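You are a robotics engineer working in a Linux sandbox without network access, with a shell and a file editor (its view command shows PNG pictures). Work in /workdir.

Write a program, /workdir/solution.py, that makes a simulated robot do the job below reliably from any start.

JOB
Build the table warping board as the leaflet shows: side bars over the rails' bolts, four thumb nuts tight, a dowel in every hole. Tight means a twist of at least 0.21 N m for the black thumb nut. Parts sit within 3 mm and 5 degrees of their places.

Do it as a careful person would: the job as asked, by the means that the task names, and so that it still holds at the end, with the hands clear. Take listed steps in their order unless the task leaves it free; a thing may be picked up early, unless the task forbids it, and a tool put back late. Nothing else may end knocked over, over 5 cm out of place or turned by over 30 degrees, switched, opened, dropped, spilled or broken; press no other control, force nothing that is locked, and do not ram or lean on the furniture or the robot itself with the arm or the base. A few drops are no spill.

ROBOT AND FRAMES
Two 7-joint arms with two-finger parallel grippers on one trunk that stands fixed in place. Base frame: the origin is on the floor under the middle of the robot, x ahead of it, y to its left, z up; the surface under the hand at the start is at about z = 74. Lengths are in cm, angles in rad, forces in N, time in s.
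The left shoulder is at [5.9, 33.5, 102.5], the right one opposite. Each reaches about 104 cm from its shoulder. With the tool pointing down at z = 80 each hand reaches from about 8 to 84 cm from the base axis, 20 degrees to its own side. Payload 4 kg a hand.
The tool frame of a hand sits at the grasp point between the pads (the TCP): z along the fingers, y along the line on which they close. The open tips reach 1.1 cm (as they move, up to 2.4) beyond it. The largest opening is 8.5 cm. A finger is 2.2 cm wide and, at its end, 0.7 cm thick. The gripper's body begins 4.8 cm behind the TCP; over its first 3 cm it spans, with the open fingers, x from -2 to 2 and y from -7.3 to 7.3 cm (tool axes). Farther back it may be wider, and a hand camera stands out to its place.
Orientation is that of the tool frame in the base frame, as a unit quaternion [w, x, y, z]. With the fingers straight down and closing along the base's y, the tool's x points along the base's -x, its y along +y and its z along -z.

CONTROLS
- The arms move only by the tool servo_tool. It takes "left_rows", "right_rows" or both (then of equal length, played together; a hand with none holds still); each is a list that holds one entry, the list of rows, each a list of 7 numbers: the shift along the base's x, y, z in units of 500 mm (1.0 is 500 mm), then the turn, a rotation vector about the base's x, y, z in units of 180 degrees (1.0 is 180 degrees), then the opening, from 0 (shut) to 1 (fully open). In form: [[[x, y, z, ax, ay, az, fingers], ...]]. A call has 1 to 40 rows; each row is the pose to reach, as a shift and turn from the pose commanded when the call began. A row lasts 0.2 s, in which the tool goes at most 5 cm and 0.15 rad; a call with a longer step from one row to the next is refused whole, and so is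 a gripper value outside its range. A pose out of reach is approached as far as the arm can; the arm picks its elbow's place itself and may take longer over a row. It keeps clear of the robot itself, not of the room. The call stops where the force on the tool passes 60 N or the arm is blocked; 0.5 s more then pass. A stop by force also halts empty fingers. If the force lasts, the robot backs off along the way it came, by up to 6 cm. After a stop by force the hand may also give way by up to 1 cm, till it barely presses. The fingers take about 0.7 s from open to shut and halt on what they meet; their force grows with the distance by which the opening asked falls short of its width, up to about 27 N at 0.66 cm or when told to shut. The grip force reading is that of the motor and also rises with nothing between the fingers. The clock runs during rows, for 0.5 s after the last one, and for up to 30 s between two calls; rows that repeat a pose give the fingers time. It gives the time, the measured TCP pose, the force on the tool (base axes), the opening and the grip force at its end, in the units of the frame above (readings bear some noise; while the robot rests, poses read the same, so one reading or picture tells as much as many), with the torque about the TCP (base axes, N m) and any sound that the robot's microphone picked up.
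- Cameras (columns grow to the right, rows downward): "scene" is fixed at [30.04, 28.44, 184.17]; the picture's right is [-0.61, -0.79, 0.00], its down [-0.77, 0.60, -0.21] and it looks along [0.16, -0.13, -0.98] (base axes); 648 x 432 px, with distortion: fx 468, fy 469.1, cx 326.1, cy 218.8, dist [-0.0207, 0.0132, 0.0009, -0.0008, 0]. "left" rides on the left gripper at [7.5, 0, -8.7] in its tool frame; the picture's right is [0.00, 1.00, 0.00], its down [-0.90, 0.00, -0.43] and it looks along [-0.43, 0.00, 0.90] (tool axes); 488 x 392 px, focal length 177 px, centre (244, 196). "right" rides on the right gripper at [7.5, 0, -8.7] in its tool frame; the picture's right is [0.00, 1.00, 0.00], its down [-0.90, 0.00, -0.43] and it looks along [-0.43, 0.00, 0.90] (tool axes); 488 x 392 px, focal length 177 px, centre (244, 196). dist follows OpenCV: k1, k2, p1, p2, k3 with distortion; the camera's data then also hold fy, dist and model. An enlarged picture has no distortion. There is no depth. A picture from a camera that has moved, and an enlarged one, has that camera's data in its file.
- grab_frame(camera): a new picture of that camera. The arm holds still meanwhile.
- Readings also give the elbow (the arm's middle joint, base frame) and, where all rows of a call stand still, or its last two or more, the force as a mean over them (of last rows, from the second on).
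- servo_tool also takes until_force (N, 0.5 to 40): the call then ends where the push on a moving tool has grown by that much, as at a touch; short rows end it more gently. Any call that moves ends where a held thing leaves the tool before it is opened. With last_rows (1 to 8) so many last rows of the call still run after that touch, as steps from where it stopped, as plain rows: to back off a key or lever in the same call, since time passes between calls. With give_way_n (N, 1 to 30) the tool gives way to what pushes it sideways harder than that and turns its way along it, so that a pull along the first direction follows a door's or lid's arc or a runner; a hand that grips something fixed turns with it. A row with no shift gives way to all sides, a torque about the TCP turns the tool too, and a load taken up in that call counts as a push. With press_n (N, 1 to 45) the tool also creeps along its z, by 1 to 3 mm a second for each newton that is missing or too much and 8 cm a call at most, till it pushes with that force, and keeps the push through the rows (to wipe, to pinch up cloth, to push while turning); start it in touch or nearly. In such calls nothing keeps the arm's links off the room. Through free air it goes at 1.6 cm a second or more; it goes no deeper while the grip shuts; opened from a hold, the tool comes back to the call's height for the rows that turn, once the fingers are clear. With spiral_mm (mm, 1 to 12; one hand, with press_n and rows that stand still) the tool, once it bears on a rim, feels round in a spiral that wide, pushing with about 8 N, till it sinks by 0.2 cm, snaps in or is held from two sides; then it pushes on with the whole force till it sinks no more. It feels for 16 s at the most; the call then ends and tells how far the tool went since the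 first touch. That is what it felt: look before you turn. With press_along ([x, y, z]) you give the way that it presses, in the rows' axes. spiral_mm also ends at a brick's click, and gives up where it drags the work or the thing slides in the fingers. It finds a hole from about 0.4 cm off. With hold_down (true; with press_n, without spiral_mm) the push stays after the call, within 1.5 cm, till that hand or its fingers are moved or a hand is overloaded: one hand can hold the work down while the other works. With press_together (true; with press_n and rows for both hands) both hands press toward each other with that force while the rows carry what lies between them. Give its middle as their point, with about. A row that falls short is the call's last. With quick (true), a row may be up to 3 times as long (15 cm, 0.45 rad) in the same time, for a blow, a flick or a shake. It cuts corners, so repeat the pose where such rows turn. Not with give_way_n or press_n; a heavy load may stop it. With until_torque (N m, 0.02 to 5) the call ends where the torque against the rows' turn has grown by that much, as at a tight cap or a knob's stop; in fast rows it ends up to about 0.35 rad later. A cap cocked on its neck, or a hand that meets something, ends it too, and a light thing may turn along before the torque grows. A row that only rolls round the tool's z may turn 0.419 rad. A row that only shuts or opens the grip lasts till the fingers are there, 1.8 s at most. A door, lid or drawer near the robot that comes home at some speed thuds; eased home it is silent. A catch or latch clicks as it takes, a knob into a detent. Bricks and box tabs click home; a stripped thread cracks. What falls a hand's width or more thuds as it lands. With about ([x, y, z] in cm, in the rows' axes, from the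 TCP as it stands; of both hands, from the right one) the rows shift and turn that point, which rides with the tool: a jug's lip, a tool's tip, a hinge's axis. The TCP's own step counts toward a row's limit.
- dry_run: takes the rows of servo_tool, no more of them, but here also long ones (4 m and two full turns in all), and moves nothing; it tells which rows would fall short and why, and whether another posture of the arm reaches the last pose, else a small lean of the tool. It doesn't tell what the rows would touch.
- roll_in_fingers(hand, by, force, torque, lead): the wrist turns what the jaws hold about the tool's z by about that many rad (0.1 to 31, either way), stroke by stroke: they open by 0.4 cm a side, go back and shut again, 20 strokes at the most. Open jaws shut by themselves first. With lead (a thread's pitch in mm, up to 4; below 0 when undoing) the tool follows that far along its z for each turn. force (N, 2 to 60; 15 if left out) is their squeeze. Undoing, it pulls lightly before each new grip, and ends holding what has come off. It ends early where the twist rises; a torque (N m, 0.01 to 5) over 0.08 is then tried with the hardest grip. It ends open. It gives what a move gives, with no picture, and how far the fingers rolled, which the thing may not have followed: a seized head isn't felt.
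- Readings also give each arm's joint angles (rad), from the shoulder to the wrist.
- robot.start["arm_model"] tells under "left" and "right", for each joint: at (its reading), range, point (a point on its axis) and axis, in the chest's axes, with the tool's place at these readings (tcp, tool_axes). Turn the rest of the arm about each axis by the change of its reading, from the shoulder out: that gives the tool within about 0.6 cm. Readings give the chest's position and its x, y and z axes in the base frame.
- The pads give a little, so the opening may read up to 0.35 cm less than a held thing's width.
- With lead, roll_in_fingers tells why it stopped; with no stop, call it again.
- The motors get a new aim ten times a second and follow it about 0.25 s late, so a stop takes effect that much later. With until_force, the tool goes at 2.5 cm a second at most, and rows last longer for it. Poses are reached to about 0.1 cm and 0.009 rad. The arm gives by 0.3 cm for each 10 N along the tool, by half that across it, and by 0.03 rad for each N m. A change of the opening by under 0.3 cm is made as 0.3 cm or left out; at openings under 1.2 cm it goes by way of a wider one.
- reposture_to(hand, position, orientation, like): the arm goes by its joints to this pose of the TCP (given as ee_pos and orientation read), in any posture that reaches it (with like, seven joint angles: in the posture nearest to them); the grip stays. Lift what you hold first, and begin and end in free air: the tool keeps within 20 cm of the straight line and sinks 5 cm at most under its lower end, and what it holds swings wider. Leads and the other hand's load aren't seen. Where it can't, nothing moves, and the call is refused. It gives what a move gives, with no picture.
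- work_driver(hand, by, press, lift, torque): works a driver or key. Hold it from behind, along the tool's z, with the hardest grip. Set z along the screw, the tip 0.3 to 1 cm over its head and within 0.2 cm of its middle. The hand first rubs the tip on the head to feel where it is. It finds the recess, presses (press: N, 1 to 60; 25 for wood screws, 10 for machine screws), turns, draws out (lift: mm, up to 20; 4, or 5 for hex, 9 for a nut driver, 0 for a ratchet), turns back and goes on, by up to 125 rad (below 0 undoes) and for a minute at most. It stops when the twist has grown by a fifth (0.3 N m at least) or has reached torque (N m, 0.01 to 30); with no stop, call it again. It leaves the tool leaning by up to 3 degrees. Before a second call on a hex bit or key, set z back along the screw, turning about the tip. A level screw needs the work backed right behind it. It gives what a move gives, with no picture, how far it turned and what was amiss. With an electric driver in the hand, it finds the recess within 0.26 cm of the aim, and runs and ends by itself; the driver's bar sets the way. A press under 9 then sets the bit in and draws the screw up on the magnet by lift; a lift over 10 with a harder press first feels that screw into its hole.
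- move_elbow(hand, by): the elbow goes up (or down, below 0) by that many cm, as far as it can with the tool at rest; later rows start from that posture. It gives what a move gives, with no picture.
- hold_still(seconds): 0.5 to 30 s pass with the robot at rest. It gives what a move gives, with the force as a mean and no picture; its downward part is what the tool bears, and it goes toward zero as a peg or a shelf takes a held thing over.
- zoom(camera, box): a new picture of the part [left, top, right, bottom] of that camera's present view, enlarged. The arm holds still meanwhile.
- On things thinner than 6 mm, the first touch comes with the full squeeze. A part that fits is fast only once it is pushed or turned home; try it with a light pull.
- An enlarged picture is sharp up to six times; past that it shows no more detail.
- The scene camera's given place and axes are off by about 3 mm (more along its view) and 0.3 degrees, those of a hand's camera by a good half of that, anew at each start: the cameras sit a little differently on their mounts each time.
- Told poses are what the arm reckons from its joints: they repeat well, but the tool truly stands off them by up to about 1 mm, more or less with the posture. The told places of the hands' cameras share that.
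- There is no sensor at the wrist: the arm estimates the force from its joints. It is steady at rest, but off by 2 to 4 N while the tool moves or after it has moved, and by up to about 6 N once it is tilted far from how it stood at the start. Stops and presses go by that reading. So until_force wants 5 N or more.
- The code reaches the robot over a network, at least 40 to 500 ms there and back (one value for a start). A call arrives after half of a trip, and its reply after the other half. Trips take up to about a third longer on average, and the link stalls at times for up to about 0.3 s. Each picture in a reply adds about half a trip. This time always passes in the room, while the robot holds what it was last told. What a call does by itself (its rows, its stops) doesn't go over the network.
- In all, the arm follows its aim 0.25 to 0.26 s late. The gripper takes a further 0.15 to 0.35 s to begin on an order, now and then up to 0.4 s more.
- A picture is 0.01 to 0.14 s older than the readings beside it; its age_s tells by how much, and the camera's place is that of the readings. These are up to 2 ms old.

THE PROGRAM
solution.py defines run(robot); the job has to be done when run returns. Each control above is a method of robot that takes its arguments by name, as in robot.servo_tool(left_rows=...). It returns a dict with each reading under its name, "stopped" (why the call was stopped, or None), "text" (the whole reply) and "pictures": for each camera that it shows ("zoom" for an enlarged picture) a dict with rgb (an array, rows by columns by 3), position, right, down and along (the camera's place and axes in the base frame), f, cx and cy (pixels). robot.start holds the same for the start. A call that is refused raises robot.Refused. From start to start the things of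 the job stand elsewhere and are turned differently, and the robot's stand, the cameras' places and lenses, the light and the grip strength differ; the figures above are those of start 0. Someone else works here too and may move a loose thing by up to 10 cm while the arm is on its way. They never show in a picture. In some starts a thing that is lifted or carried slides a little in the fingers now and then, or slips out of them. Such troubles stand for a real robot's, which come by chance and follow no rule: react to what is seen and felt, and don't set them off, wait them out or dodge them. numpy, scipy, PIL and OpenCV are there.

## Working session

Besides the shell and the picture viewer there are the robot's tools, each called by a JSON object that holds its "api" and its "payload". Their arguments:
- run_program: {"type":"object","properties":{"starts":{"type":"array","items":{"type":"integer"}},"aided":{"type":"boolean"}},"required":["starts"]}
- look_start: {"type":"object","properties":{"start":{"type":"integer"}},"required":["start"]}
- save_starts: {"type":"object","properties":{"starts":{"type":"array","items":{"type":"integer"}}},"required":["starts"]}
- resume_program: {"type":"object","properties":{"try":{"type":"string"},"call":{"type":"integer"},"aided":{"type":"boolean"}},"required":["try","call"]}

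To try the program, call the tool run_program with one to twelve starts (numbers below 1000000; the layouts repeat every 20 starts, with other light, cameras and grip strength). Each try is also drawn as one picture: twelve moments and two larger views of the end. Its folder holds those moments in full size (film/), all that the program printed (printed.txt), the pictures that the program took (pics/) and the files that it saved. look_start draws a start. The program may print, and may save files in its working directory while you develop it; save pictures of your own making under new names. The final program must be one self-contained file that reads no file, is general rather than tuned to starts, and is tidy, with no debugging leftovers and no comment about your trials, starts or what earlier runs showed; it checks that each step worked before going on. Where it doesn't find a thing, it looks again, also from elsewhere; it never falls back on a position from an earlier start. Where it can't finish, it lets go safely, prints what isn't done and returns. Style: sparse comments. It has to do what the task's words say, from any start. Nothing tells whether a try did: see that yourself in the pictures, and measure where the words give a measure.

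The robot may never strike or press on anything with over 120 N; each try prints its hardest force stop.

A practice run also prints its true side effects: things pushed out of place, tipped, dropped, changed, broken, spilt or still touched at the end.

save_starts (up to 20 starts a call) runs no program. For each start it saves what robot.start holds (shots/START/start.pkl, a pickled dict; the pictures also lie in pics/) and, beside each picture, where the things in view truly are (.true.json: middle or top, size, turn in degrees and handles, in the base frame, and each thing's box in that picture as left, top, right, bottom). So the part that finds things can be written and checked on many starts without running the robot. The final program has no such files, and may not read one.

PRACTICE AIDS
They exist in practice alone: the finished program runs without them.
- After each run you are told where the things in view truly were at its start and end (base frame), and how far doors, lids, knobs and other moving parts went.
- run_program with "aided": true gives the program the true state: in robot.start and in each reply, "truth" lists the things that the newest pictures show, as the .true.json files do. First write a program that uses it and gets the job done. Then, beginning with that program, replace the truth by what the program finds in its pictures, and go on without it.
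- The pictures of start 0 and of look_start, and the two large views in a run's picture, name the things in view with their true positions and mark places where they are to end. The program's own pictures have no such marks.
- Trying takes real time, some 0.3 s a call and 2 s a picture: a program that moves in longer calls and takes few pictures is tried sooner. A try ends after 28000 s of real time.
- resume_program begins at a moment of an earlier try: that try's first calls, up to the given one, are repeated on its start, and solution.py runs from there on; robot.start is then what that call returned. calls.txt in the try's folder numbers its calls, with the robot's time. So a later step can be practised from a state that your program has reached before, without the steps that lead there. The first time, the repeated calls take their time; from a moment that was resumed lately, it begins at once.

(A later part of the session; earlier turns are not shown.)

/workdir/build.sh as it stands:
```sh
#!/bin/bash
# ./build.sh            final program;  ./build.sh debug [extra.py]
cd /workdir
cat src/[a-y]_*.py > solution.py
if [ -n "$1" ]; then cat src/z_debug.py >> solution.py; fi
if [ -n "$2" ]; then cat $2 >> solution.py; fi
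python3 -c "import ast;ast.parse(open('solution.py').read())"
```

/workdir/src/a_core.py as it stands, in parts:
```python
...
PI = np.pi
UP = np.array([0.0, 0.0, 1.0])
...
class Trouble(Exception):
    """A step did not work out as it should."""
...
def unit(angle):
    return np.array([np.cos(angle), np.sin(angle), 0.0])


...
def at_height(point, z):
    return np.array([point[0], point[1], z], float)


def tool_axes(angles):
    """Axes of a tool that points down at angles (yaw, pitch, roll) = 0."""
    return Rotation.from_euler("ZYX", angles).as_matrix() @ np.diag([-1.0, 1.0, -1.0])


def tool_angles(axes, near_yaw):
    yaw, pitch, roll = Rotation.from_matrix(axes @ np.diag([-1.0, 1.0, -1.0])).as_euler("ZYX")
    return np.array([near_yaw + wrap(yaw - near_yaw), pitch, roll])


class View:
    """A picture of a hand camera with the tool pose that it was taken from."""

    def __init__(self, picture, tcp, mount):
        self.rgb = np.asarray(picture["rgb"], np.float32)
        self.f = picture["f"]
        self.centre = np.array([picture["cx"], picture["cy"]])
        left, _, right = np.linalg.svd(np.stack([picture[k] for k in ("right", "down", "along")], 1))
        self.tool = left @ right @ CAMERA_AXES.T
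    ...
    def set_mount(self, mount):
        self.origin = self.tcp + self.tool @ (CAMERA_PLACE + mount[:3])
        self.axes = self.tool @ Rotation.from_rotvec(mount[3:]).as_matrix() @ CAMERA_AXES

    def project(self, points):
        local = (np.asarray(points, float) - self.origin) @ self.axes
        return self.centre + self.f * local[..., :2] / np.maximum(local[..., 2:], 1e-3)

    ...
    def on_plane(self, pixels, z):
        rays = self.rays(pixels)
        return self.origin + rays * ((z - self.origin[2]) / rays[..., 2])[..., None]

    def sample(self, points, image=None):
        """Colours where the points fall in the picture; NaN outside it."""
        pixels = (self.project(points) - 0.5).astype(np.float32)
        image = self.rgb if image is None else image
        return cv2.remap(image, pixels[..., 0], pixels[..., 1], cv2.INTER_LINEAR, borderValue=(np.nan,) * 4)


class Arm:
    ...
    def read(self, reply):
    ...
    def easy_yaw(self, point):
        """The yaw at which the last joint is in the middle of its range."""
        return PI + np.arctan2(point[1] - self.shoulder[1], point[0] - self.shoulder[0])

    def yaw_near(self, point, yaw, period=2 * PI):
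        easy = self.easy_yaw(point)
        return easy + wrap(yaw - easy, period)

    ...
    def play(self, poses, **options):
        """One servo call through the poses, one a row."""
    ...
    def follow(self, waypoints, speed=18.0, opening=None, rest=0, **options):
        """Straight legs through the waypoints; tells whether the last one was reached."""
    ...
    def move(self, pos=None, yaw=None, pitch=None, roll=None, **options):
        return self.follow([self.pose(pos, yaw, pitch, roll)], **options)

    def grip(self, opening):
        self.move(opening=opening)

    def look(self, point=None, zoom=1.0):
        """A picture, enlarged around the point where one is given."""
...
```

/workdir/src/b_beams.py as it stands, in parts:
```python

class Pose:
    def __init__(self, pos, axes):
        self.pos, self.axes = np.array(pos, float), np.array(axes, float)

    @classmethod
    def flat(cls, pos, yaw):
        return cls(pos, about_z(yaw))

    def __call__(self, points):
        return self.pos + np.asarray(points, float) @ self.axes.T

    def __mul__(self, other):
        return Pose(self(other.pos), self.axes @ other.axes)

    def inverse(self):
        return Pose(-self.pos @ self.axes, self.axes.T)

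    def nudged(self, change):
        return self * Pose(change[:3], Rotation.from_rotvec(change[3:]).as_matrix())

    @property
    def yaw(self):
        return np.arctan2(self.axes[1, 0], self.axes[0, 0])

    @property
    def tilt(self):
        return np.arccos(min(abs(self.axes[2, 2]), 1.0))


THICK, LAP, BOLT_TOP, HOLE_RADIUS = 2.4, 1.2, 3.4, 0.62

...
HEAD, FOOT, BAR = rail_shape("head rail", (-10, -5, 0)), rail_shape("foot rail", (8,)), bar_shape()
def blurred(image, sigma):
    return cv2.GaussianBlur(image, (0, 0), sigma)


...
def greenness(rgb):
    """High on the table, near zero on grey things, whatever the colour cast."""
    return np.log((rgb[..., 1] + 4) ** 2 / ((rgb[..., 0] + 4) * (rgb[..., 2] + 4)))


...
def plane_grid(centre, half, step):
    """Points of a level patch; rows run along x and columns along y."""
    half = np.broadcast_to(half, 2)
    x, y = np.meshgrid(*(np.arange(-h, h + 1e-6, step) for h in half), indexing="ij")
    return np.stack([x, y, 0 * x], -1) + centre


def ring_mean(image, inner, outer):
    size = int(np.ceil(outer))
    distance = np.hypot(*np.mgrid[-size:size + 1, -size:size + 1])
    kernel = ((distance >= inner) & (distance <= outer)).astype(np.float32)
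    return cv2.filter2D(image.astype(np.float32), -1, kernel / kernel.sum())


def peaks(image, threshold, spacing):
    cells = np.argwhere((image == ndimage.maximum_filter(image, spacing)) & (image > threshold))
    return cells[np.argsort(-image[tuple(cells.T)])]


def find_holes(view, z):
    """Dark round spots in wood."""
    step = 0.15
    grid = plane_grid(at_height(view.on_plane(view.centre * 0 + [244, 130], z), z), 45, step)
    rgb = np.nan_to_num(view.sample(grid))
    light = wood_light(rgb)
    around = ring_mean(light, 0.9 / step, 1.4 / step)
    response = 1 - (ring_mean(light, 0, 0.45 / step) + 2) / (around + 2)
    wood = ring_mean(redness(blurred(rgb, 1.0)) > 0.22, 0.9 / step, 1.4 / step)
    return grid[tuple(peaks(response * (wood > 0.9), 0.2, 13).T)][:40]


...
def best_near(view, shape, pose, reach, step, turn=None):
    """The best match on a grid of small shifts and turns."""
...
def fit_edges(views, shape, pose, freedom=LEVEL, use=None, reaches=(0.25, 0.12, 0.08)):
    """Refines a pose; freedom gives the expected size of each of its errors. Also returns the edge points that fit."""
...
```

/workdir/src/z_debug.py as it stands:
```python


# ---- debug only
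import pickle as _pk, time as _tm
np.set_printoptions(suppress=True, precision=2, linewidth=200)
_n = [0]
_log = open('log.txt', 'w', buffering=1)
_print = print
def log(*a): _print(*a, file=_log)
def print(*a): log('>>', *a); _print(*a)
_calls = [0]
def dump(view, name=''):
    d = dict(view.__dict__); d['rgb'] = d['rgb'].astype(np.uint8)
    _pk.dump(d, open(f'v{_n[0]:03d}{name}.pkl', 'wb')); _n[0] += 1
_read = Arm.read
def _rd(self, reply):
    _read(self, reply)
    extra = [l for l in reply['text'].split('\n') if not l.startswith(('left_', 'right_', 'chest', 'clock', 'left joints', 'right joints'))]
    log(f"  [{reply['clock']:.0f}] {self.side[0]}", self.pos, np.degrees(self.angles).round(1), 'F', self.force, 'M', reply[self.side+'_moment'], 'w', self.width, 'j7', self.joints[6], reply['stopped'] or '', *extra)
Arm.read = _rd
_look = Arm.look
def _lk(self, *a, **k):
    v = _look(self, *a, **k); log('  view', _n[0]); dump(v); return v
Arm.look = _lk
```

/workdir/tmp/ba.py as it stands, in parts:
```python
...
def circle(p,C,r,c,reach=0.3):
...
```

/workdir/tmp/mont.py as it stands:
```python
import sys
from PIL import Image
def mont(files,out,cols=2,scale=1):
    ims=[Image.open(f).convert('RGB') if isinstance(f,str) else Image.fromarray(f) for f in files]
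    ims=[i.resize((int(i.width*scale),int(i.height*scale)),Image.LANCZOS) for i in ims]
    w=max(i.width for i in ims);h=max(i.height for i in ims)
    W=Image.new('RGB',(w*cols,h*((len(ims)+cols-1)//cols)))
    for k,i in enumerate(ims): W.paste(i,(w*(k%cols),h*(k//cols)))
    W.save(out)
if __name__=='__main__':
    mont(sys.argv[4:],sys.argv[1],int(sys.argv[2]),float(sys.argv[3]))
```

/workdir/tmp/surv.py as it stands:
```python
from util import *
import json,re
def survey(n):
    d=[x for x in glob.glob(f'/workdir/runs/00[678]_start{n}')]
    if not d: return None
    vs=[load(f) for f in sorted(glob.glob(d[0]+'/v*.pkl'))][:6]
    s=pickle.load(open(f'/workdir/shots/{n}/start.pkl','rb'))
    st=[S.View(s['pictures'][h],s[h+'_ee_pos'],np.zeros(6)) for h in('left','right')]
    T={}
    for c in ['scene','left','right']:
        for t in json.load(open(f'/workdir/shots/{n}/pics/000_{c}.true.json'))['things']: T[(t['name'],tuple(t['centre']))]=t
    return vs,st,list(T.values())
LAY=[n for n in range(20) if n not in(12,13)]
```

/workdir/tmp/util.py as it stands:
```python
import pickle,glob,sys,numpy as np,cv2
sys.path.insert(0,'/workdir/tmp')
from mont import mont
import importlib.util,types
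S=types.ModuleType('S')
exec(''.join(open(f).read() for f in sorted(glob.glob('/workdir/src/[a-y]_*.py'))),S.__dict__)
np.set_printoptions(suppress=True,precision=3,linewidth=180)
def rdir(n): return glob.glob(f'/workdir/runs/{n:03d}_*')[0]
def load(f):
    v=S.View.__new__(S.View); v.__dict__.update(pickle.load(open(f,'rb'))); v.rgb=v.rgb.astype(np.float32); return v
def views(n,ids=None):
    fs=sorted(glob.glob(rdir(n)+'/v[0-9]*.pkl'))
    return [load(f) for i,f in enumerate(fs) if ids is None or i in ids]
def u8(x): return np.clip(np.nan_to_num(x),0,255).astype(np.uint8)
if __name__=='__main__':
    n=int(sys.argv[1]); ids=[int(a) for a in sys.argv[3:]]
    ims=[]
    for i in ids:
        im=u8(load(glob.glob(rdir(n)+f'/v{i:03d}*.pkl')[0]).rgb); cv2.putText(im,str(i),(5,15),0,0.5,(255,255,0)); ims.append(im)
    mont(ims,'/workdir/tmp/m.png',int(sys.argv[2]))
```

View /workdir/tmp/sheet0.png

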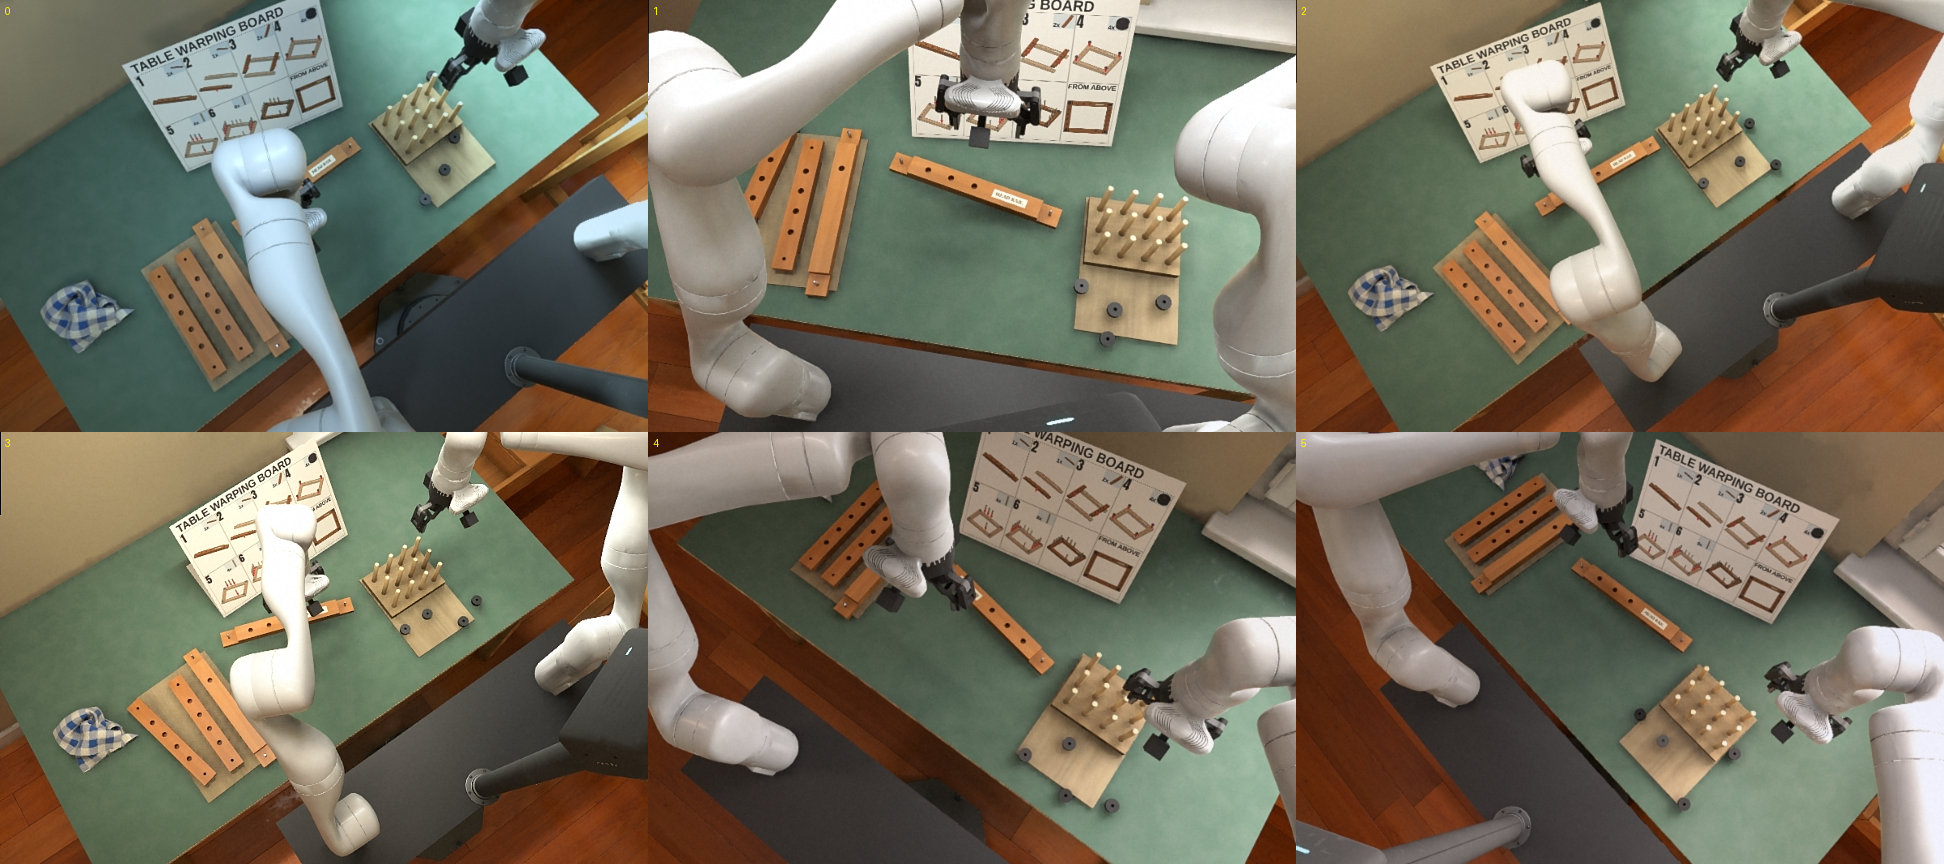

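```bash
cd /workdir && python3 - <<'EOF'
import re
s=open('src/a_core.py').read()
s=s.replace('''    def grip(self, opening):
        self.move(opening=opening)
''','''    def settle(self, target, tolerance=0.03, turn_tolerance=0.01, tries=4, **options):
        """Goes to a pose and works off what friction leaves of the way."""
        if not self.follow([target], **options):
            return False
        for _ in range(tries):
            miss = target - np.r_[self.pos, self.angles]
            if np.linalg.norm(miss[:2]) < tolerance and np.abs(miss[3:]).max() < turn_tolerance:
                break
            self.play([self.aim + 0.8 * miss])
        return True

    def grip(self, opening):
        self.move(opening=opening)

    @property
    def hand(self):
        return Pose(self.pos, self.axes)
''')
s=s.replace('''class View:''','''def tip_depth(opening):
    """How far the fingertips reach beyond the TCP."""
    return np.interp(opening, [2.0, 3.4, 4.6, 6.0, 8.5], [2.41, 2.3, 2.16, 1.9, 1.07])


class View:''')
b=open('src/b_beams.py').read()
i=b.index('class Pose:'); j=b.index('THICK, LAP')
pose=b[i:j]
b=b[:i]+b[j:]
s=s.replace('class View:',pose+'class View:')
b=b.replace("at_height(view.on_plane(view.centre * 0 + [244, 130], z), z)","view.on_plane(np.array(view.rgb.shape[1::-1]) * [0.5, 0.33], z)")
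open('src/a_core.py','w').write(s); open('src/b_beams.py','w').write(b)
EOF
cat > src/c_calib.py <<'EOF'


def aim_camera(arm, point, distance, yaw, pitch=0.0, roll=0.0):
    """The pose that has the point that far beyond the TCP and in plain view."""
    angles = np.array([yaw, pitch, roll])
    return np.r_[point - tool_axes(angles) @ [1.5, 0, distance], angles]


def calibrate(arm, bar):
    """Finds how the camera sits on the hand by looking at a side bar from several sides."""
    middle = bar([0, 0, THICK])
    easy = arm.easy_yaw(middle)
    views, marks = [], []
    for distance, turn, pitch, roll in ((24, 0, 0, 0), (14, 0, -0.35, 0), (14, 0, 0.35, 0), (13, 1.5, 0, 0),
                                        (16, 0.7, 0, 0.3), (16, -0.7, 0, -0.3), (13, -1.5, 0, 0)):
        if not arm.follow([aim_camera(arm, middle, distance, easy + turn, pitch, roll)]):
            continue
        view = arm.look(middle, 2.2)
        pose, score = best_near(view, BAR, bar, 0.6, 0.15, 0.02)
        pose, inliers = fit_edges([view], BAR, pose, np.array([1, 1, 0.5, 0.02, 0.02, 0.1]))
        for k, hole in enumerate(BAR.holes):
            if inliers[BAR.groups == k].mean() > 0.6:
                marks.append((view, hole, view.project(pose(hole))))
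        views.append(view)
    if len({id(view) for view, _, _ in marks}) < 4:
        raise Trouble("the camera could not be checked against a side bar")

    def errors(values):
        pose = Pose.flat(bar.pos + values[6:9], bar.yaw + values[9])
        for view in views:
            view.set_mount(values[:6])
        misses = [view.on_plane(pixel, pose(hole)[2]) - pose(hole) for view, hole, pixel in marks]
        return np.r_[np.array(misses)[:, :2].ravel() / 0.05, values[:3] / 0.18, values[3:6] / 0.004]

    fit = least_squares(errors, np.zeros(10), loss="soft_l1")
    log("calib", len(marks), fit.x, fit.fun[:-6].std() * 0.05)
    if np.median(np.abs(fit.fun)) > 1.5:
        raise Trouble("the side bar moved while the camera was checked")
    arm.mount = fit.x[:6]
    return Pose.flat(bar.pos + fit.x[6:9], bar.yaw + fit.x[9])
EOF
cat > tmp/t3.py <<'EOF'


def truth(robot,name):
    return [t for t in robot.start['truth'] if t['name']==name]
def tpose(t):
    return Pose.flat([*t['centre'][:2],t['foot_top_z'][0]],np.radians(t['yaw']+(90 if t['name']=='side bar' else 0)))
def measure(arm,shape,pose,dist=16):
    yaw=arm.yaw_near(pose.pos,pose.yaw+PI/2,PI)
    arm.follow([aim_camera(arm,pose([0,0,THICK]),dist,yaw)])
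    v=arm.look()
    p,s=best_near(v,shape,pose,0.6,0.15)
    p,inl=fit_edges([v],shape,p)
    log('meas',shape.name,p.pos.round(3).tolist(),np.degrees(p.yaw),s,inl.mean())
    return p
def pick(arm,shape,pose):
    yaw=arm.yaw_near(pose.pos,pose.yaw,PI)
    g=pose([0,0,0.35+tip_depth(4)])
    arm.move(g+5*UP,yaw,opening=5.6)
    arm.settle(arm.pose(g,yaw),speed=8)
    arm.grip(0)
    held=arm.hand.inverse()*pose
    arm.move(g+4*UP,speed=8)
    v=arm.look()
    p,inl=fit_edges([v],shape,arm.hand*held,np.array([.3,.3,.2,.03,.03,.03]))
    h2=arm.hand.inverse()*p
    log('held',held.pos,h2.pos,Rotation.from_matrix(held.axes.T@h2.axes).as_rotvec()*1000,inl.mean())
    return h2
def hand_for(arm,pose,held):
    h=pose*held.inverse()
    return np.r_[h.pos,tool_angles(h.axes,arm.easy_yaw(h.pos))]
def put(arm,shape,pose,held,hover=1.0):
    t=hand_for(arm,pose,held)
    up=t.copy(); up[2]=90
    arm.follow([arm.pose(at_height(arm.pos,90)),up])
    t[2]+=hover
    arm.settle(t,turn_tolerance=0.002)
    arm.look()
    arm.move(arm.aim[:3]-(hover+0.3)*UP,speed=1.2,until_force=6)
    log('down',(arm.hand*held).pos-pose.pos)
    arm.look()
    arm.grip(5.6)
    arm.move(arm.aim[:3]+6*UP)
def run(robot):
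    L=Arm(robot,'left')
    H,F=tpose(truth(robot,'head rail')[0]),tpose(truth(robot,'foot rail')[0])
    B=[tpose(t) for t in truth(robot,'side bar')]
    b=calibrate(L,B[0]); print(L.mount,b.pos)
    H=measure(L,HEAD,H)
    held=pick(L,HEAD,H)
    T=Pose.flat([56,14,74],-PI/2)
    put(L,HEAD,T,held)
    H=measure(L,HEAD,T)
    L.move(at_height(L.pos,92))
    F=measure(L,FOOT,F)
    held=pick(L,FOOT,F)
    T=H*Pose.flat([0,-24,0],0)
    put(L,FOOT,T,held)
    F=measure(L,FOOT,T)
    e=H.inverse()*F; print('foot',e.pos,e.yaw)
    for b,u in zip(B,(16,-16)):
        L.move(at_height(L.pos,92))
        b=measure(L,BAR,b)
        held=pick(L,BAR,b)
        p,q=H([u,0,0]),F([u,0,0])
        T=Pose.flat((p+q)/2,np.arctan2(*(p-q)[1::-1]))
        print('span',np.linalg.norm(p-q))
        put(L,BAR,T,held,2.8)
        b=measure(L,BAR,T); print(b.pos-T.pos,b.yaw-T.yaw)
EOF
./build.sh d tmp/t3.py
```

```text
(no output)
```

{"api": "run_program", "payload": {"starts": [0], "aided": true}}

```text
start 0: the program ran to its end; ended at 167 s after 106 calls; force stops 0; side effects: none; picture: runs/010_start0/film.png
truly, at the start (base frame, cm): head rail middle [59.4, 15.5, 75.7], turned -90.0 degrees; foot rail middle [48.0, 40.4, 76.3], turned -3.0 degrees; side bar middle [48.4, 47.4, 75.8], turned -93.0 degrees; side bar middle [48.7, 54.4, 75.8], turned -93.0 degrees; birch dowel middle [49.5, -10.8, 80.3], turned -90.0 degrees; birch dowel middle [49.5, -15.3, 80.3], turned -90.0 degrees; birch dowel middle [49.5, -19.8, 80.3], turned -90.0 degrees; birch dowel middle [49.5, -24.3, 80.3], turned -90.0 degrees; birch dowel middle [54.0, -10.8, 80.3], turned -90.0 degrees; birch dowel middle [54.0, -15.3, 80.3], turned -90.0 degrees; birch dowel middle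 [54.0, -19.8, 80.3], turned -90.0 degrees; birch dowel middle [54.0, -24.3, 80.3], turned -90.0 degrees; birch dowel middle [58.5, -10.8, 80.3], turned -90.0 degrees; birch dowel middle [58.5, -15.3, 80.3], turned -90.0 degrees; birch dowel middle [58.5, -19.8, 80.3], turned -90.0 degrees; birch dowel middle [58.5, -24.3, 80.3], turned -90.0 degrees
truly, at the end (base frame, cm): head rail middle [56.0, 13.9, 75.7], turned -90.0 degrees; foot rail middle [32.0, 13.9, 75.7], turned -90.0 degrees; side bar middle [44.0, -2.1, 75.2], turned -90.0 degrees; side bar middle [44.0, 30.0, 75.2], turned -90.0 degrees; birch dowel middle [49.5, -10.8, 80.3], turned -90.0 degrees; birch dowel middle [49.5, -15.3, 80.3], turned -90.0 degrees; birch dowel middle [49.5, -19.8, 80.3], turned -90.0 degrees; birch dowel middle [49.5, -24.3, 80.3], turned -90.0 degrees; birch dowel middle [54.0, -10.8, 80.3], turned -90.0 degrees; birch dowel middle [54.0, -15.3, 80.3], turned -90.0 degrees; birch dowel middle [54.0, -19.8, 80.3], turned -90.0 degrees; birch dowel middle [54.0, -24.3, 80.3], turned -90.0 degrees; birch dowel middle [58.5, -10.8, 80.3], turned -90.0 degrees; birch dowel middle [58.5, -15.3, 80.3], turned -90.0 degrees; birch dowel middle [58.5, -19.8, 80.3], turned -90.0 degrees; birch dowel middle [58.5, -24.3, 80.3], turned -90.0 degrees
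[-0.1   0.04 -0.04  0.    0.   -0.  ] [48.32 47.43 74.57]
foot [ -0.03 -24.    -0.09] -0.0011448210102505817
span 24.01444775272755
[0.06 0.01 0.01] -0.0005387340321293382
span 23.977896986441344
[ 0.06 -0.01 -0.02] 0.006456863775384916
```

```bash
cd /workdir && grep -v "^  " runs/010_start0/log.txt; tail -32 runs/010_start0/log.txt | cut -c1-190; python3 tmp/util.py 10 4 1 4 8 13 18 19 20 21 23 24 25 26
```

```text
calib 28 [-0.1   0.04 -0.04  0.    0.   -0.   -0.08  0.03 -0.03  0.01] 0.025747724328991636
>> [-0.1   0.04 -0.04  0.    0.   -0.  ] [48.32 47.43 74.57]
meas head rail [59.289, 15.56, 73.942] -90.14345803628301 0.99423075 0.9357798165137615
held [ 0.02 -0.07  2.6 ] [ 0.03 -0.01  2.58] [ 1.26 -3.91  1.72] 0.4908256880733945
down [ 0.01 -0.07 -0.05]
meas head rail [55.944, 13.98, 73.989] -89.99323397591816 1.0 0.9357798165137615
meas foot rail [47.891, 40.436, 74.569] -2.6007310989659254 0.99975324 0.9176470588235294
held [-0.01 -0.02  2.68] [0.08 0.07 2.63] [-31.02  -6.29   0.95] 0.5
down [-0.01 -0.    0.03]
meas foot rail [31.947, 14.011, 73.94] -90.05876232606641 0.9558654 0.9117647058823529
>> foot [ -0.03 -24.    -0.09] -0.0011448210102505817
meas side bar [48.183, 47.467, 74.481] -2.5818086195108223 0.9663372 1.0
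held [-0.01  0.01  2.53] [0.07 0.   2.97] [-8.72 22.82  5.78] 0.5702479338842975
>> span 24.01444775272755
down [ 0.   -0.07  0.08]
meas side bar [43.996, -1.993, 73.939] -0.10655631023394593 0.94695497 0.9338842975206612
>> [0.06 0.01 0.01] -0.0005387340321293382
meas side bar [48.615, 54.435, 74.557] -2.633958892745051 0.97864985 1.0
held [0.03 0.   2.56] [ 0.06 -0.02  2.57] [ 4.39 -0.81  1.5 ] 0.6487603305785123
>> span 23.977896986441344
down [-0.02 -0.01 -0.04]
meas side bar [44.009, 29.988, 73.98] 0.2940785101790653 0.9621303 0.9380165289256198
>> [ 0.06 -0.01 -0.02] 0.006456863775384916
>> [0.06 0.01 0.01] -0.0005387340321293382
  [129] l [43.98 -0.37 91.97] [90.1  0.2  0. ] F [-0.4 -0.4  1.1] M [0.04, 0.06, 0.08] w 5.64 j7 0.634 
  [134] l [47.98 46.03 92.87] [244.    0.2  -0. ] F [ 1.  -0.6 -1. ] M [0.09, 0.16, 0.12] w 5.64 j7 -0.67 
  [135] l [48.59 52.9  92.96] [267.1  -0.1  -0.2] F [ 0.6 -1.   0.1] M [0.14, 0.05, 0.0] w 5.64 j7 -0.876 
  view 22
meas side bar [48.615, 54.435, 74.557] -2.633958892745051 0.97864985 1.0
  [139] l [48.57 54.4  82.08] [177.3   0.1  -0. ] F [ 0.8 -0.2  1. ] M [0.03, 0.05, -0.09] w 5.64 j7 0.501 
  [140] l [48.61 54.4  77.08] [177.4   0.1  -0. ] F [0.  0.4 0.3] M [-0.12, 0.02, -0.02] w 5.64 j7 0.497 
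  [141] l [48.68 54.51 77.22] [177.5   0.2  -0. ] F [-0.5 -0.1 -0.6] M [0.02, -0.17, 0.05] w 5.64 j7 0.499 
  [142] l [48.6  54.4  77.09] [177.4   0.1  -0. ] F [ 0.   0.2 -0.3] M [-0.01, -0.04, -0.09] w 5.64 j7 0.497 
  [143] l [48.62 54.41 77.11] [177.4   0.1  -0. ] F [ 0.1  0.2 -0.3] M [-0.01, -0.03, -0.11] w 5.64 j7 0.497 
  [145] l [48.59 54.43 77.12] [177.4  -0.1  -0.2] F [ 1.  -0.2  0.3] M [0.22, 0.14, 0.11] w 4.01 j7 0.492 
  [147] l [48.62 54.43 81.26] [177.4  -0.1  -0.2] F [ 1.2  0.4 -2.5] M [-0.07, 0.2, -0.03] w 4.01 j7 0.492 
  view 23
held [0.03 0.   2.56] [ 0.06 -0.02  2.57] [ 4.39 -0.81  1.5 ] 0.6487603305785123
>> span 23.977896986441344
  [150] l [43.86 29.99 89.97] [179.8  -0.1   0. ] F [ 1.1  1.  -1.7] M [-0.13, 0.37, -0.07] w 4.01 j7 -0.106 
  [152] l [43.92 29.99 79.33] [179.7  -0.1   0. ] F [ 1.4 -0.1 -0.3] M [0.03, 0.14, -0.32] w 4.01 j7 -0.126 
  [153] l [43.92 30.02 79.38] [179.8  -0.1   0. ] F [ 1.5  0.  -0.8] M [0.04, 0.25, -0.31] w 4.01 j7 -0.124 
  [154] l [43.85 29.92 79.44] [179.8  -0.1   0. ] F [ 1.8  0.8 -1.4] M [-0.07, 0.17, -0.25] w 4.01 j7 -0.127 
  [155] l [43.92 30.04 79.35] [179.8  -0.1   0. ] F [ 1.4  0.6 -1.3] M [-0.04, 0.0, -0.21] w 4.01 j7 -0.124 
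  [156] l [43.86 29.92 79.31] [180.3  -0.1  -0. ] F [ 1.   0.7 -1.5] M [-0.12, 0.21, 0.04] w 4.01 j7 -0.133 
  view 24
  [160] l [43.89 29.97 76.53] [180.3  -0.2  -0. ] F [ 0.5 -0.6  0.1] M [0.0, -0.02, 0.02] w 4.01 j7 -0.136 stopped in row 13 (left hand): the force on the tool changed by as much as was aske
down [-0.02 -0.01 -0.04]
  view 25
  [162] l [43.9  29.97 76.52] [180.3  -0.1  -0. ] F [ 0.3 -0.1 -0.3] M [0.1, 0.13, -0.12] w 5.64 j7 -0.136 
  [163] l [43.86 29.9  82.54] [180.2   0.2   0. ] F [ 0.3  0.5 -1. ] M [0.04, 0.05, -0.12] w 5.64 j7 -0.127 
  [166] l [44.   31.47 92.44] [89.8  0.2 -0.3] F [-0.8  0.3 -1.6] M [-0.06, -0.32, -0.12] w 5.64 j7 1.314 
  view 26
meas side bar [44.009, 29.988, 73.98] 0.2940785101790653 0.9621303 0.9380165289256198
>> [ 0.06 -0.01 -0.02] 0.006456863775384916
```

View /workdir/tmp/m.png

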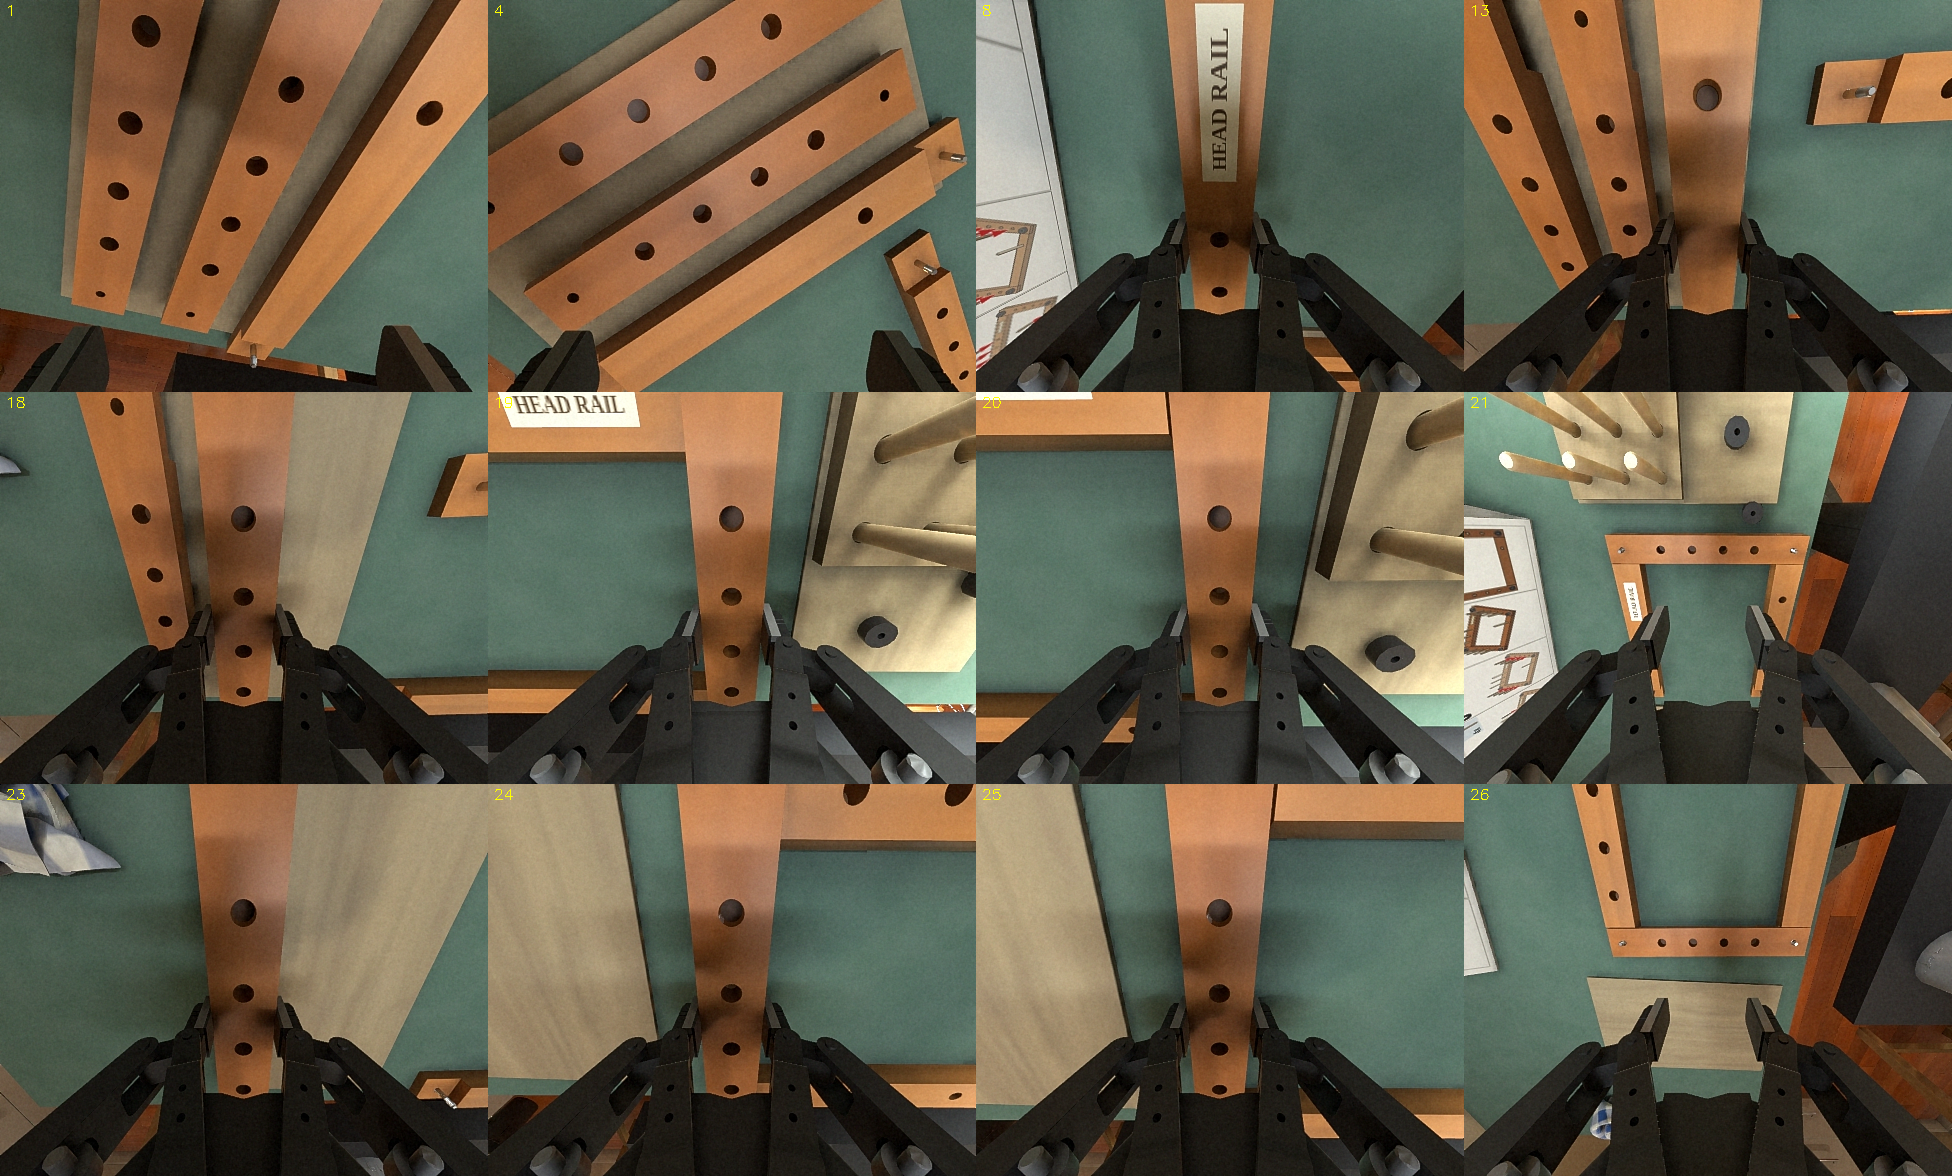

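```bash
cd /workdir
cat > src/d_nuts.py <<'EOF'


NUT_RADIUS, NUT_HEIGHT, NUT_BORE = 1.37, 1.2, 0.3


def brightness(rgb):
    return np.log(rgb.mean(-1) + 6)


def spot_nuts(view, table):
    """Dark grey discs on a lighter ground, likeliest first."""
    step, z = 0.2, table + NUT_HEIGHT
    grid = plane_grid(view.on_plane(np.array(view.rgb.shape[1::-1]) * [0.5, 0.33], z), 45, step)
    rgb = view.sample(grid)
    seen = np.isfinite(rgb[..., 0])
    rgb = np.nan_to_num(rgb)
    disc = ring_mean(rgb, 0.4 / step, 1.1 / step)
    grey = (np.abs(greenness(disc)) < 0.17) & (np.abs(np.log((disc[..., 0] + 4) / (disc[..., 2] + 4))) < 0.35)
    smooth = blurred(rgb, 0.8)
    differs = []
    for angle in np.linspace(0, 2 * PI, 16, endpoint=False):
        shift = np.round(2.1 / step * unit(angle)[:2]).astype(int)
        outside = np.roll(smooth, shift, (0, 1))
        change = np.abs(greenness(outside) - greenness(disc)) + brightness(outside) - brightness(disc)
        differs.append(change * np.roll(seen, shift, (0, 1)))
    level = brightness(smooth)
    uneven = np.sqrt(np.maximum(ring_mean(level ** 2, 0.5 / step, 1.1 / step)
                                - ring_mean(level, 0.5 / step, 1.1 / step) ** 2, 0))
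    score = (np.sort(differs, 0)[3:9].mean(0) - uneven) * grey * (ring_mean(seen, 0, 1.5 / step) > 0.99)
    cells = peaks(blurred(score, 1.5), 0.3, 11)
    return grid[tuple(cells.T)], score[tuple(cells.T)]
EOF
cat > tmp/a6.py <<'EOF'
from surv import *
ims=[]
for n in LAY:
    vs,st,T=survey(n)
    v=vs[1]
    P,sc=S.spot_nuts(v,74)
    im=u8(v.rgb).copy()
    for p,s in zip(P,sc):
        u=v.project(p).astype(int); cv2.circle(im,tuple(u),11,(255,0,0),1); cv2.putText(im,'%.1f'%s,(u[0]+10,u[1]),0,0.4,(255,255,0))
    ims.append(im[:260,40:440])
    print(n,[(round(p[0]),round(p[1]),round(float(s),1)) for p,s in zip(P,sc)])
mont(ims,'m.png',4)
EOF
cd tmp && python3 a6.py
```

```text
0 [(40, -15, 0.7), (38, -7, 0.6), (45, -23, 0.6), (62, -29, 0.5), (20, -42, 0.5)]
1 [(24, -19, 0.8), (33, -13, 0.7), (29, -20, 0.7), (32, -28, 0.7), (18, 23, 0.6), (24, -3, 0.5)]
2 [(31, -15, 0.8), (25, -23, 0.7), (32, -4, 0.7), (18, 23, 0.7), (38, -25, 0.7), (24, -3, 0.5)]
3 [(30, -22, 0.8), (33, -30, 0.7), (37, -8, 0.5), (38, -16, 0.6)]
4 [(33, -21, 0.8), (35, -10, 0.7), (37, -30, 0.8), (42, -16, 0.7)]
5 [(33, -2, 1.0), (18, 23, 0.9), (26, -23, 0.7), (32, -10, 0.7), (8, 23, 0.6), (42, -23, 0.5), (18, 10, 0.7), (23, -40, 0.6)]
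6 [(28, -35, 0.7), (34, -15, 0.7), (27, -22, 0.7), (46, -35, 0.5)]
7 [(28, -31, 0.8), (28, -19, 0.8), (33, -11, 0.8)]
8 [(29, -15, 0.8), (31, 3, 0.7), (18, 23, 0.5), (48, -18, 0.5)]
9 [(36, -7, 0.9), (43, -26, 0.8), (35, -28, 0.7), (59, -30, 0.4)]
10 [(24, -21, 0.8), (18, 23, 0.8), (34, -30, 0.7), (33, -24, 0.8), (32, -9, 0.6), (23, -41, 0.7), (24, -4, 0.6), (18, 8, 0.5)]
11 [(24, -14, 0.9), (35, -23, 0.8), (28, -22, 0.8), (32, -4, 0.6), (18, 23, 0.6), (24, -3, 0.5)]
14 [(37, -2, 0.7), (28, -4, 0.7), (38, -14, 0.7), (46, -20, 0.6), (22, -5, 0.5)]
15 [(30, -2, 0.9), (26, -14, 0.7), (34, -15, 0.5), (44, -25, 0.5), (7, 23, 0.5), (23, -41, 0.5)]
16 [(30, -7, 1.1), (27, -20, 0.7), (32, -19, 0.6), (44, -28, 0.6), (18, 23, 0.7), (23, -3, 0.5), (22, -42, 0.6)]
17 [(37, -22, 0.8), (37, -8, 0.8), (43, -21, 0.6), (31, -17, 0.5), (23, -6, 0.5)]
18 [(36, 1, 0.7), (33, -19, 0.8), (42, -16, 0.7), (67, -14, 0.5)]
19 [(28, -21, 0.9), (29, -4, 0.7), (36, -25, 0.7), (18, 23, 0.7), (34, -14, 0.8), (23, -3, 0.5), (22, -42, 0.6)]
```

View /workdir/tmp/m.png

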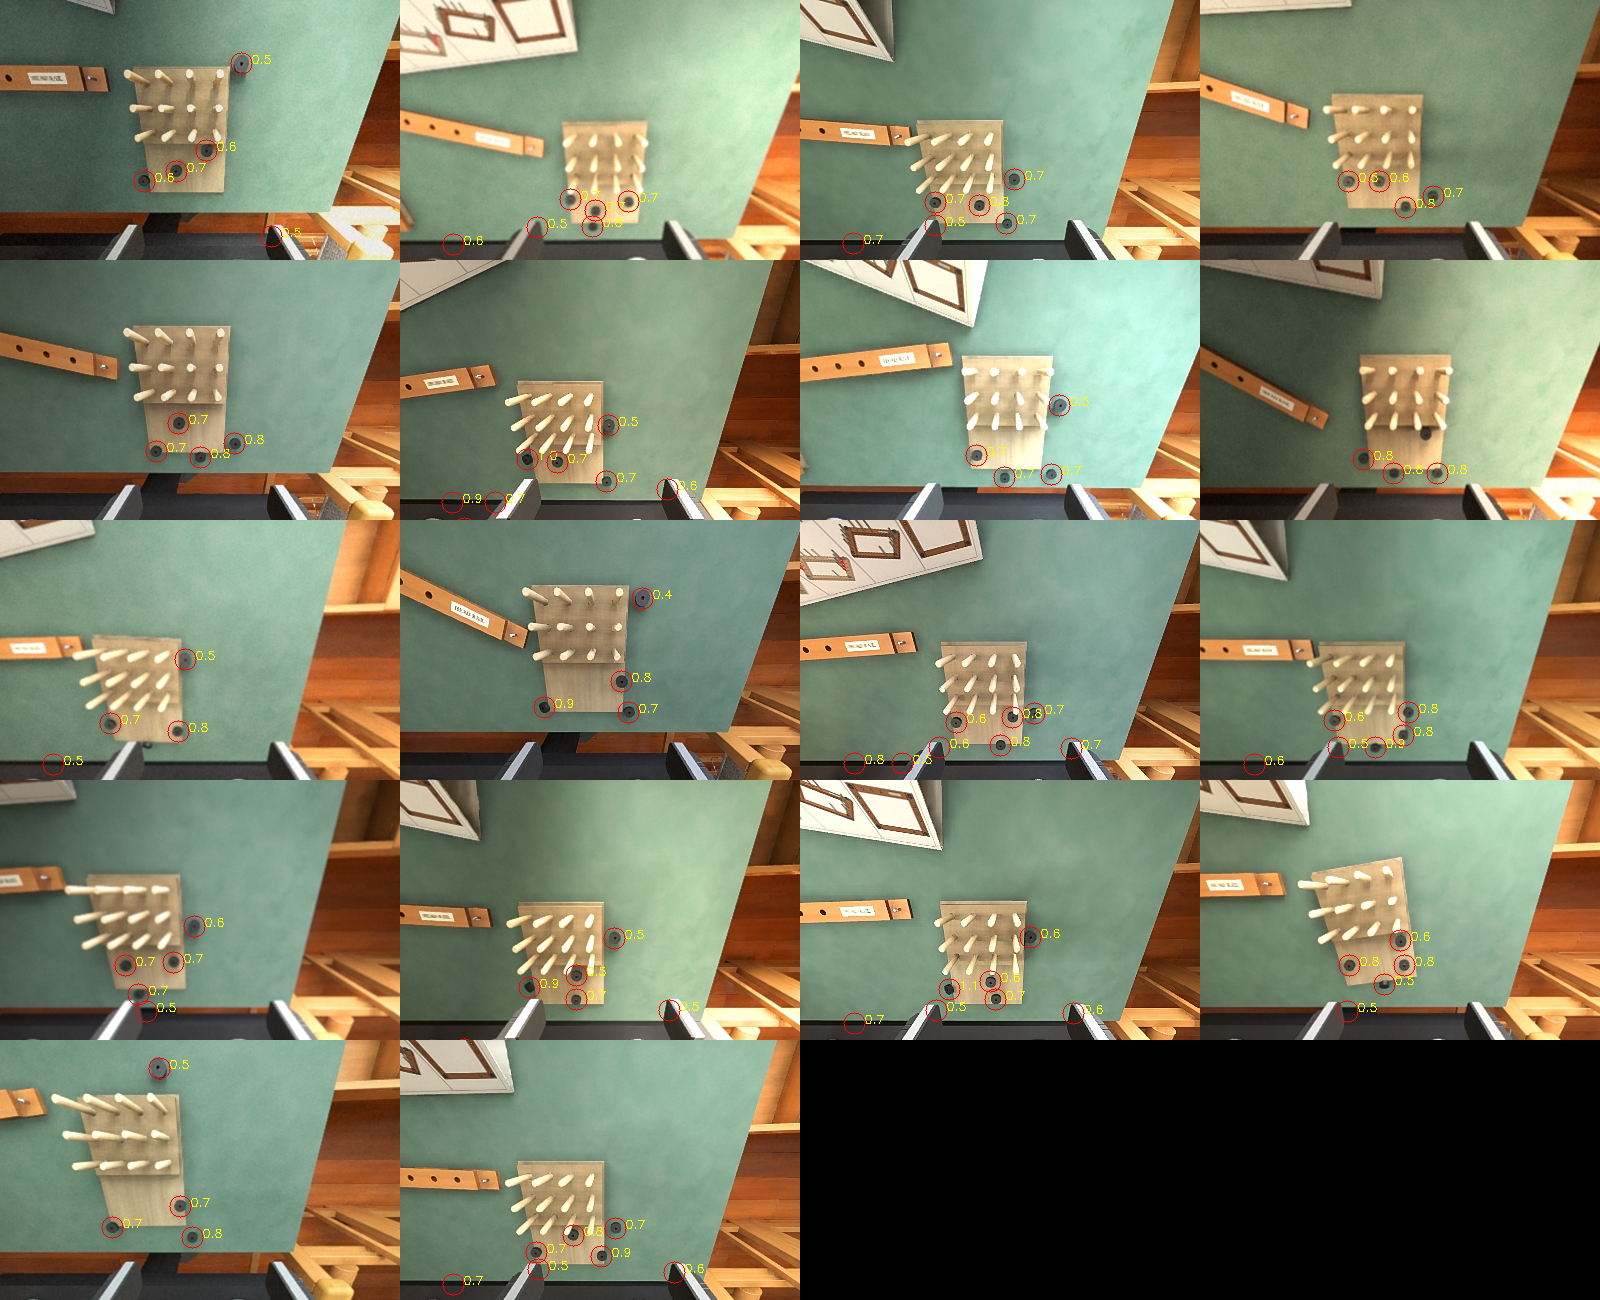

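```bash
cd /workdir && cat >> src/d_nuts.py <<'EOF'


def steepest(profiles, offsets, blur):
    """Where each profile rises most steeply, and whether that is a true peak."""
    spacing = offsets[1] - offsets[0]
    slope = ndimage.gaussian_filter1d(np.nan_to_num(profiles), max(blur / spacing, 1), 1, order=1)
    best = 1 + slope[:, 1:-1].argmax(1)
    before, top, after = (slope[np.arange(len(best)), best + k] for k in (-1, 0, 1))
    shift = np.clip(0.5 * (before - after) / np.minimum(before - 2 * top + after, -1e-6), -0.5, 0.5)
    return offsets[best] + shift * spacing, np.isfinite(profiles).all(1) & (top >= np.maximum(before, after))


def nut_edges(view, pose, reach):
    """The outline and the bore of a nut near a pose (of its top face): heights, radii and pixels."""
    around = np.array([unit(a) for a in np.linspace(0, 2 * PI, 48, endpoint=False)])
    eye = pose.inverse()(view.origin)
    facing = around @ eye > NUT_RADIUS
    heights = np.r_[np.where(facing, -NUT_HEIGHT, 0), np.zeros(24)]
    radii = np.r_[np.full(48, NUT_RADIUS), np.full(24, NUT_BORE)]
    around = np.vstack([around, around[::2]])
    offsets = np.linspace(-1, 1, 41) * reach
    spans = np.clip(radii[:, None] + offsets, 0, None)
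    light = brightness(view.sample(pose(around[:, None] * spans[..., None] + heights[:, None, None] * UP)))
    found, good = steepest(light, offsets, 1.5 * np.linalg.norm(eye) / view.f)
    good &= light[:, -8:].mean(1) - light[:, :8].mean(1) > 0.12
    points = pose(around * (radii + found)[:, None] + heights[:, None] * UP)
    return heights[good], radii[good], view.project(points[good])


def fit_nut(views, pose, freedom, reaches=(0.5, 0.25, 0.15)):
    """Refines the pose of a nut's top face; also gives the shares of its outline and bore that were seen."""
    start, change = pose, np.zeros(6)
    for reach in reaches:
        seen = [(view, *nut_edges(view, pose, reach)) for view in views]

        def errors(values):
            trial, misses = start.nudged(values), []
            for view, heights, radii, pixels in seen:
                eye, rays = trial.inverse()(view.origin), view.rays(pixels) @ trial.axes
                hits = eye + rays * ((heights - eye[2]) / rays[:, 2])[:, None]
                misses.append(np.hypot(hits[:, 0], hits[:, 1]) - radii)
            return np.concatenate(misses)

        def costs(values):
            scaled = errors(values) / (0.25 * reach)
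            return np.r_[np.sign(scaled) * np.sqrt(np.log1p(scaled ** 2)), values / freedom]

        change = least_squares(costs, change, max_nfev=25).x
        pose = start.nudged(change)
    radii = np.concatenate([radii for _, _, radii, _ in seen])[np.abs(errors(change)) < 0.08]
    return pose, np.sum(radii > 1) / 48 / len(views), np.sum(radii < 1) / 24 / len(views)
EOF
cat > tmp/t4.py <<'EOF'


def run(robot):
    L=Arm(robot,'left'); R=Arm(robot,'right')
    L.move([40,50,102],PI)
    R.move([44,-10,104],PI)
    b=calibrate(R,Pose.flat([44,-2.1,74],0)); print(R.mount,b.pos)
    for g in ([40,-15,75.4],[38,-7,75.3]):
        g=np.array(g); vs=[]
        for t in (0,PI/2):
            R.follow([aim_camera(R,g,16,R.easy_yaw(g)+t-0.5)]); vs.append(R.look(g,6))
        P,sc=spot_nuts(vs[0],74)
        p,a,c=fit_nut(vs,Pose.flat(P[0],0),np.array([1,1,.5,.2,.2,.01]))
        print(p.pos,np.degrees(p.tilt),a,c)
        if g[0]==40: nut=p
    bolt=b([-12,0,BOLT_TOP])
    yaw=PI
    R.follow([aim_camera(R,bolt,14,yaw)])
    R.follow([aim_camera(R,bolt,5,yaw)],opening=4.4); R.look(bolt,6)
    R.move(at_height(R.pos,90))
    g=nut.pos+(tip_depth(2.7)-NUT_HEIGHT+0.2)*UP
    R.move(g+4*UP,yaw); R.look(nut.pos,5)
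    R.settle(R.pose(g),speed=6)
    R.look(nut.pos,5)
    R.grip(0); R.move(g+4*UP)
    v=R.look(R.hand([0,0,1.3]),5)
    p,a,c=fit_nut([v],Pose.flat(R.hand([0,0,1.3]),0),np.array([.3,.1,.2,.02,.02,.01]))
    print(R.width,R.hand.inverse()(p.pos),a,c)
    t=bolt+(tip_depth(2.7)+0.2+0.6)*UP
    R.move(t+3*UP); R.settle(R.pose(t))
    R.look(R.hand([0,0,1.3]),5)
    R.move(t-2*UP,speed=1,until_force=5)
    print('touch',R.pos-bolt,R.force)
    R.look(R.hand([0,0,1.3]),5)
EOF
./build.sh d tmp/t4.py
```

```text
(no output)
```

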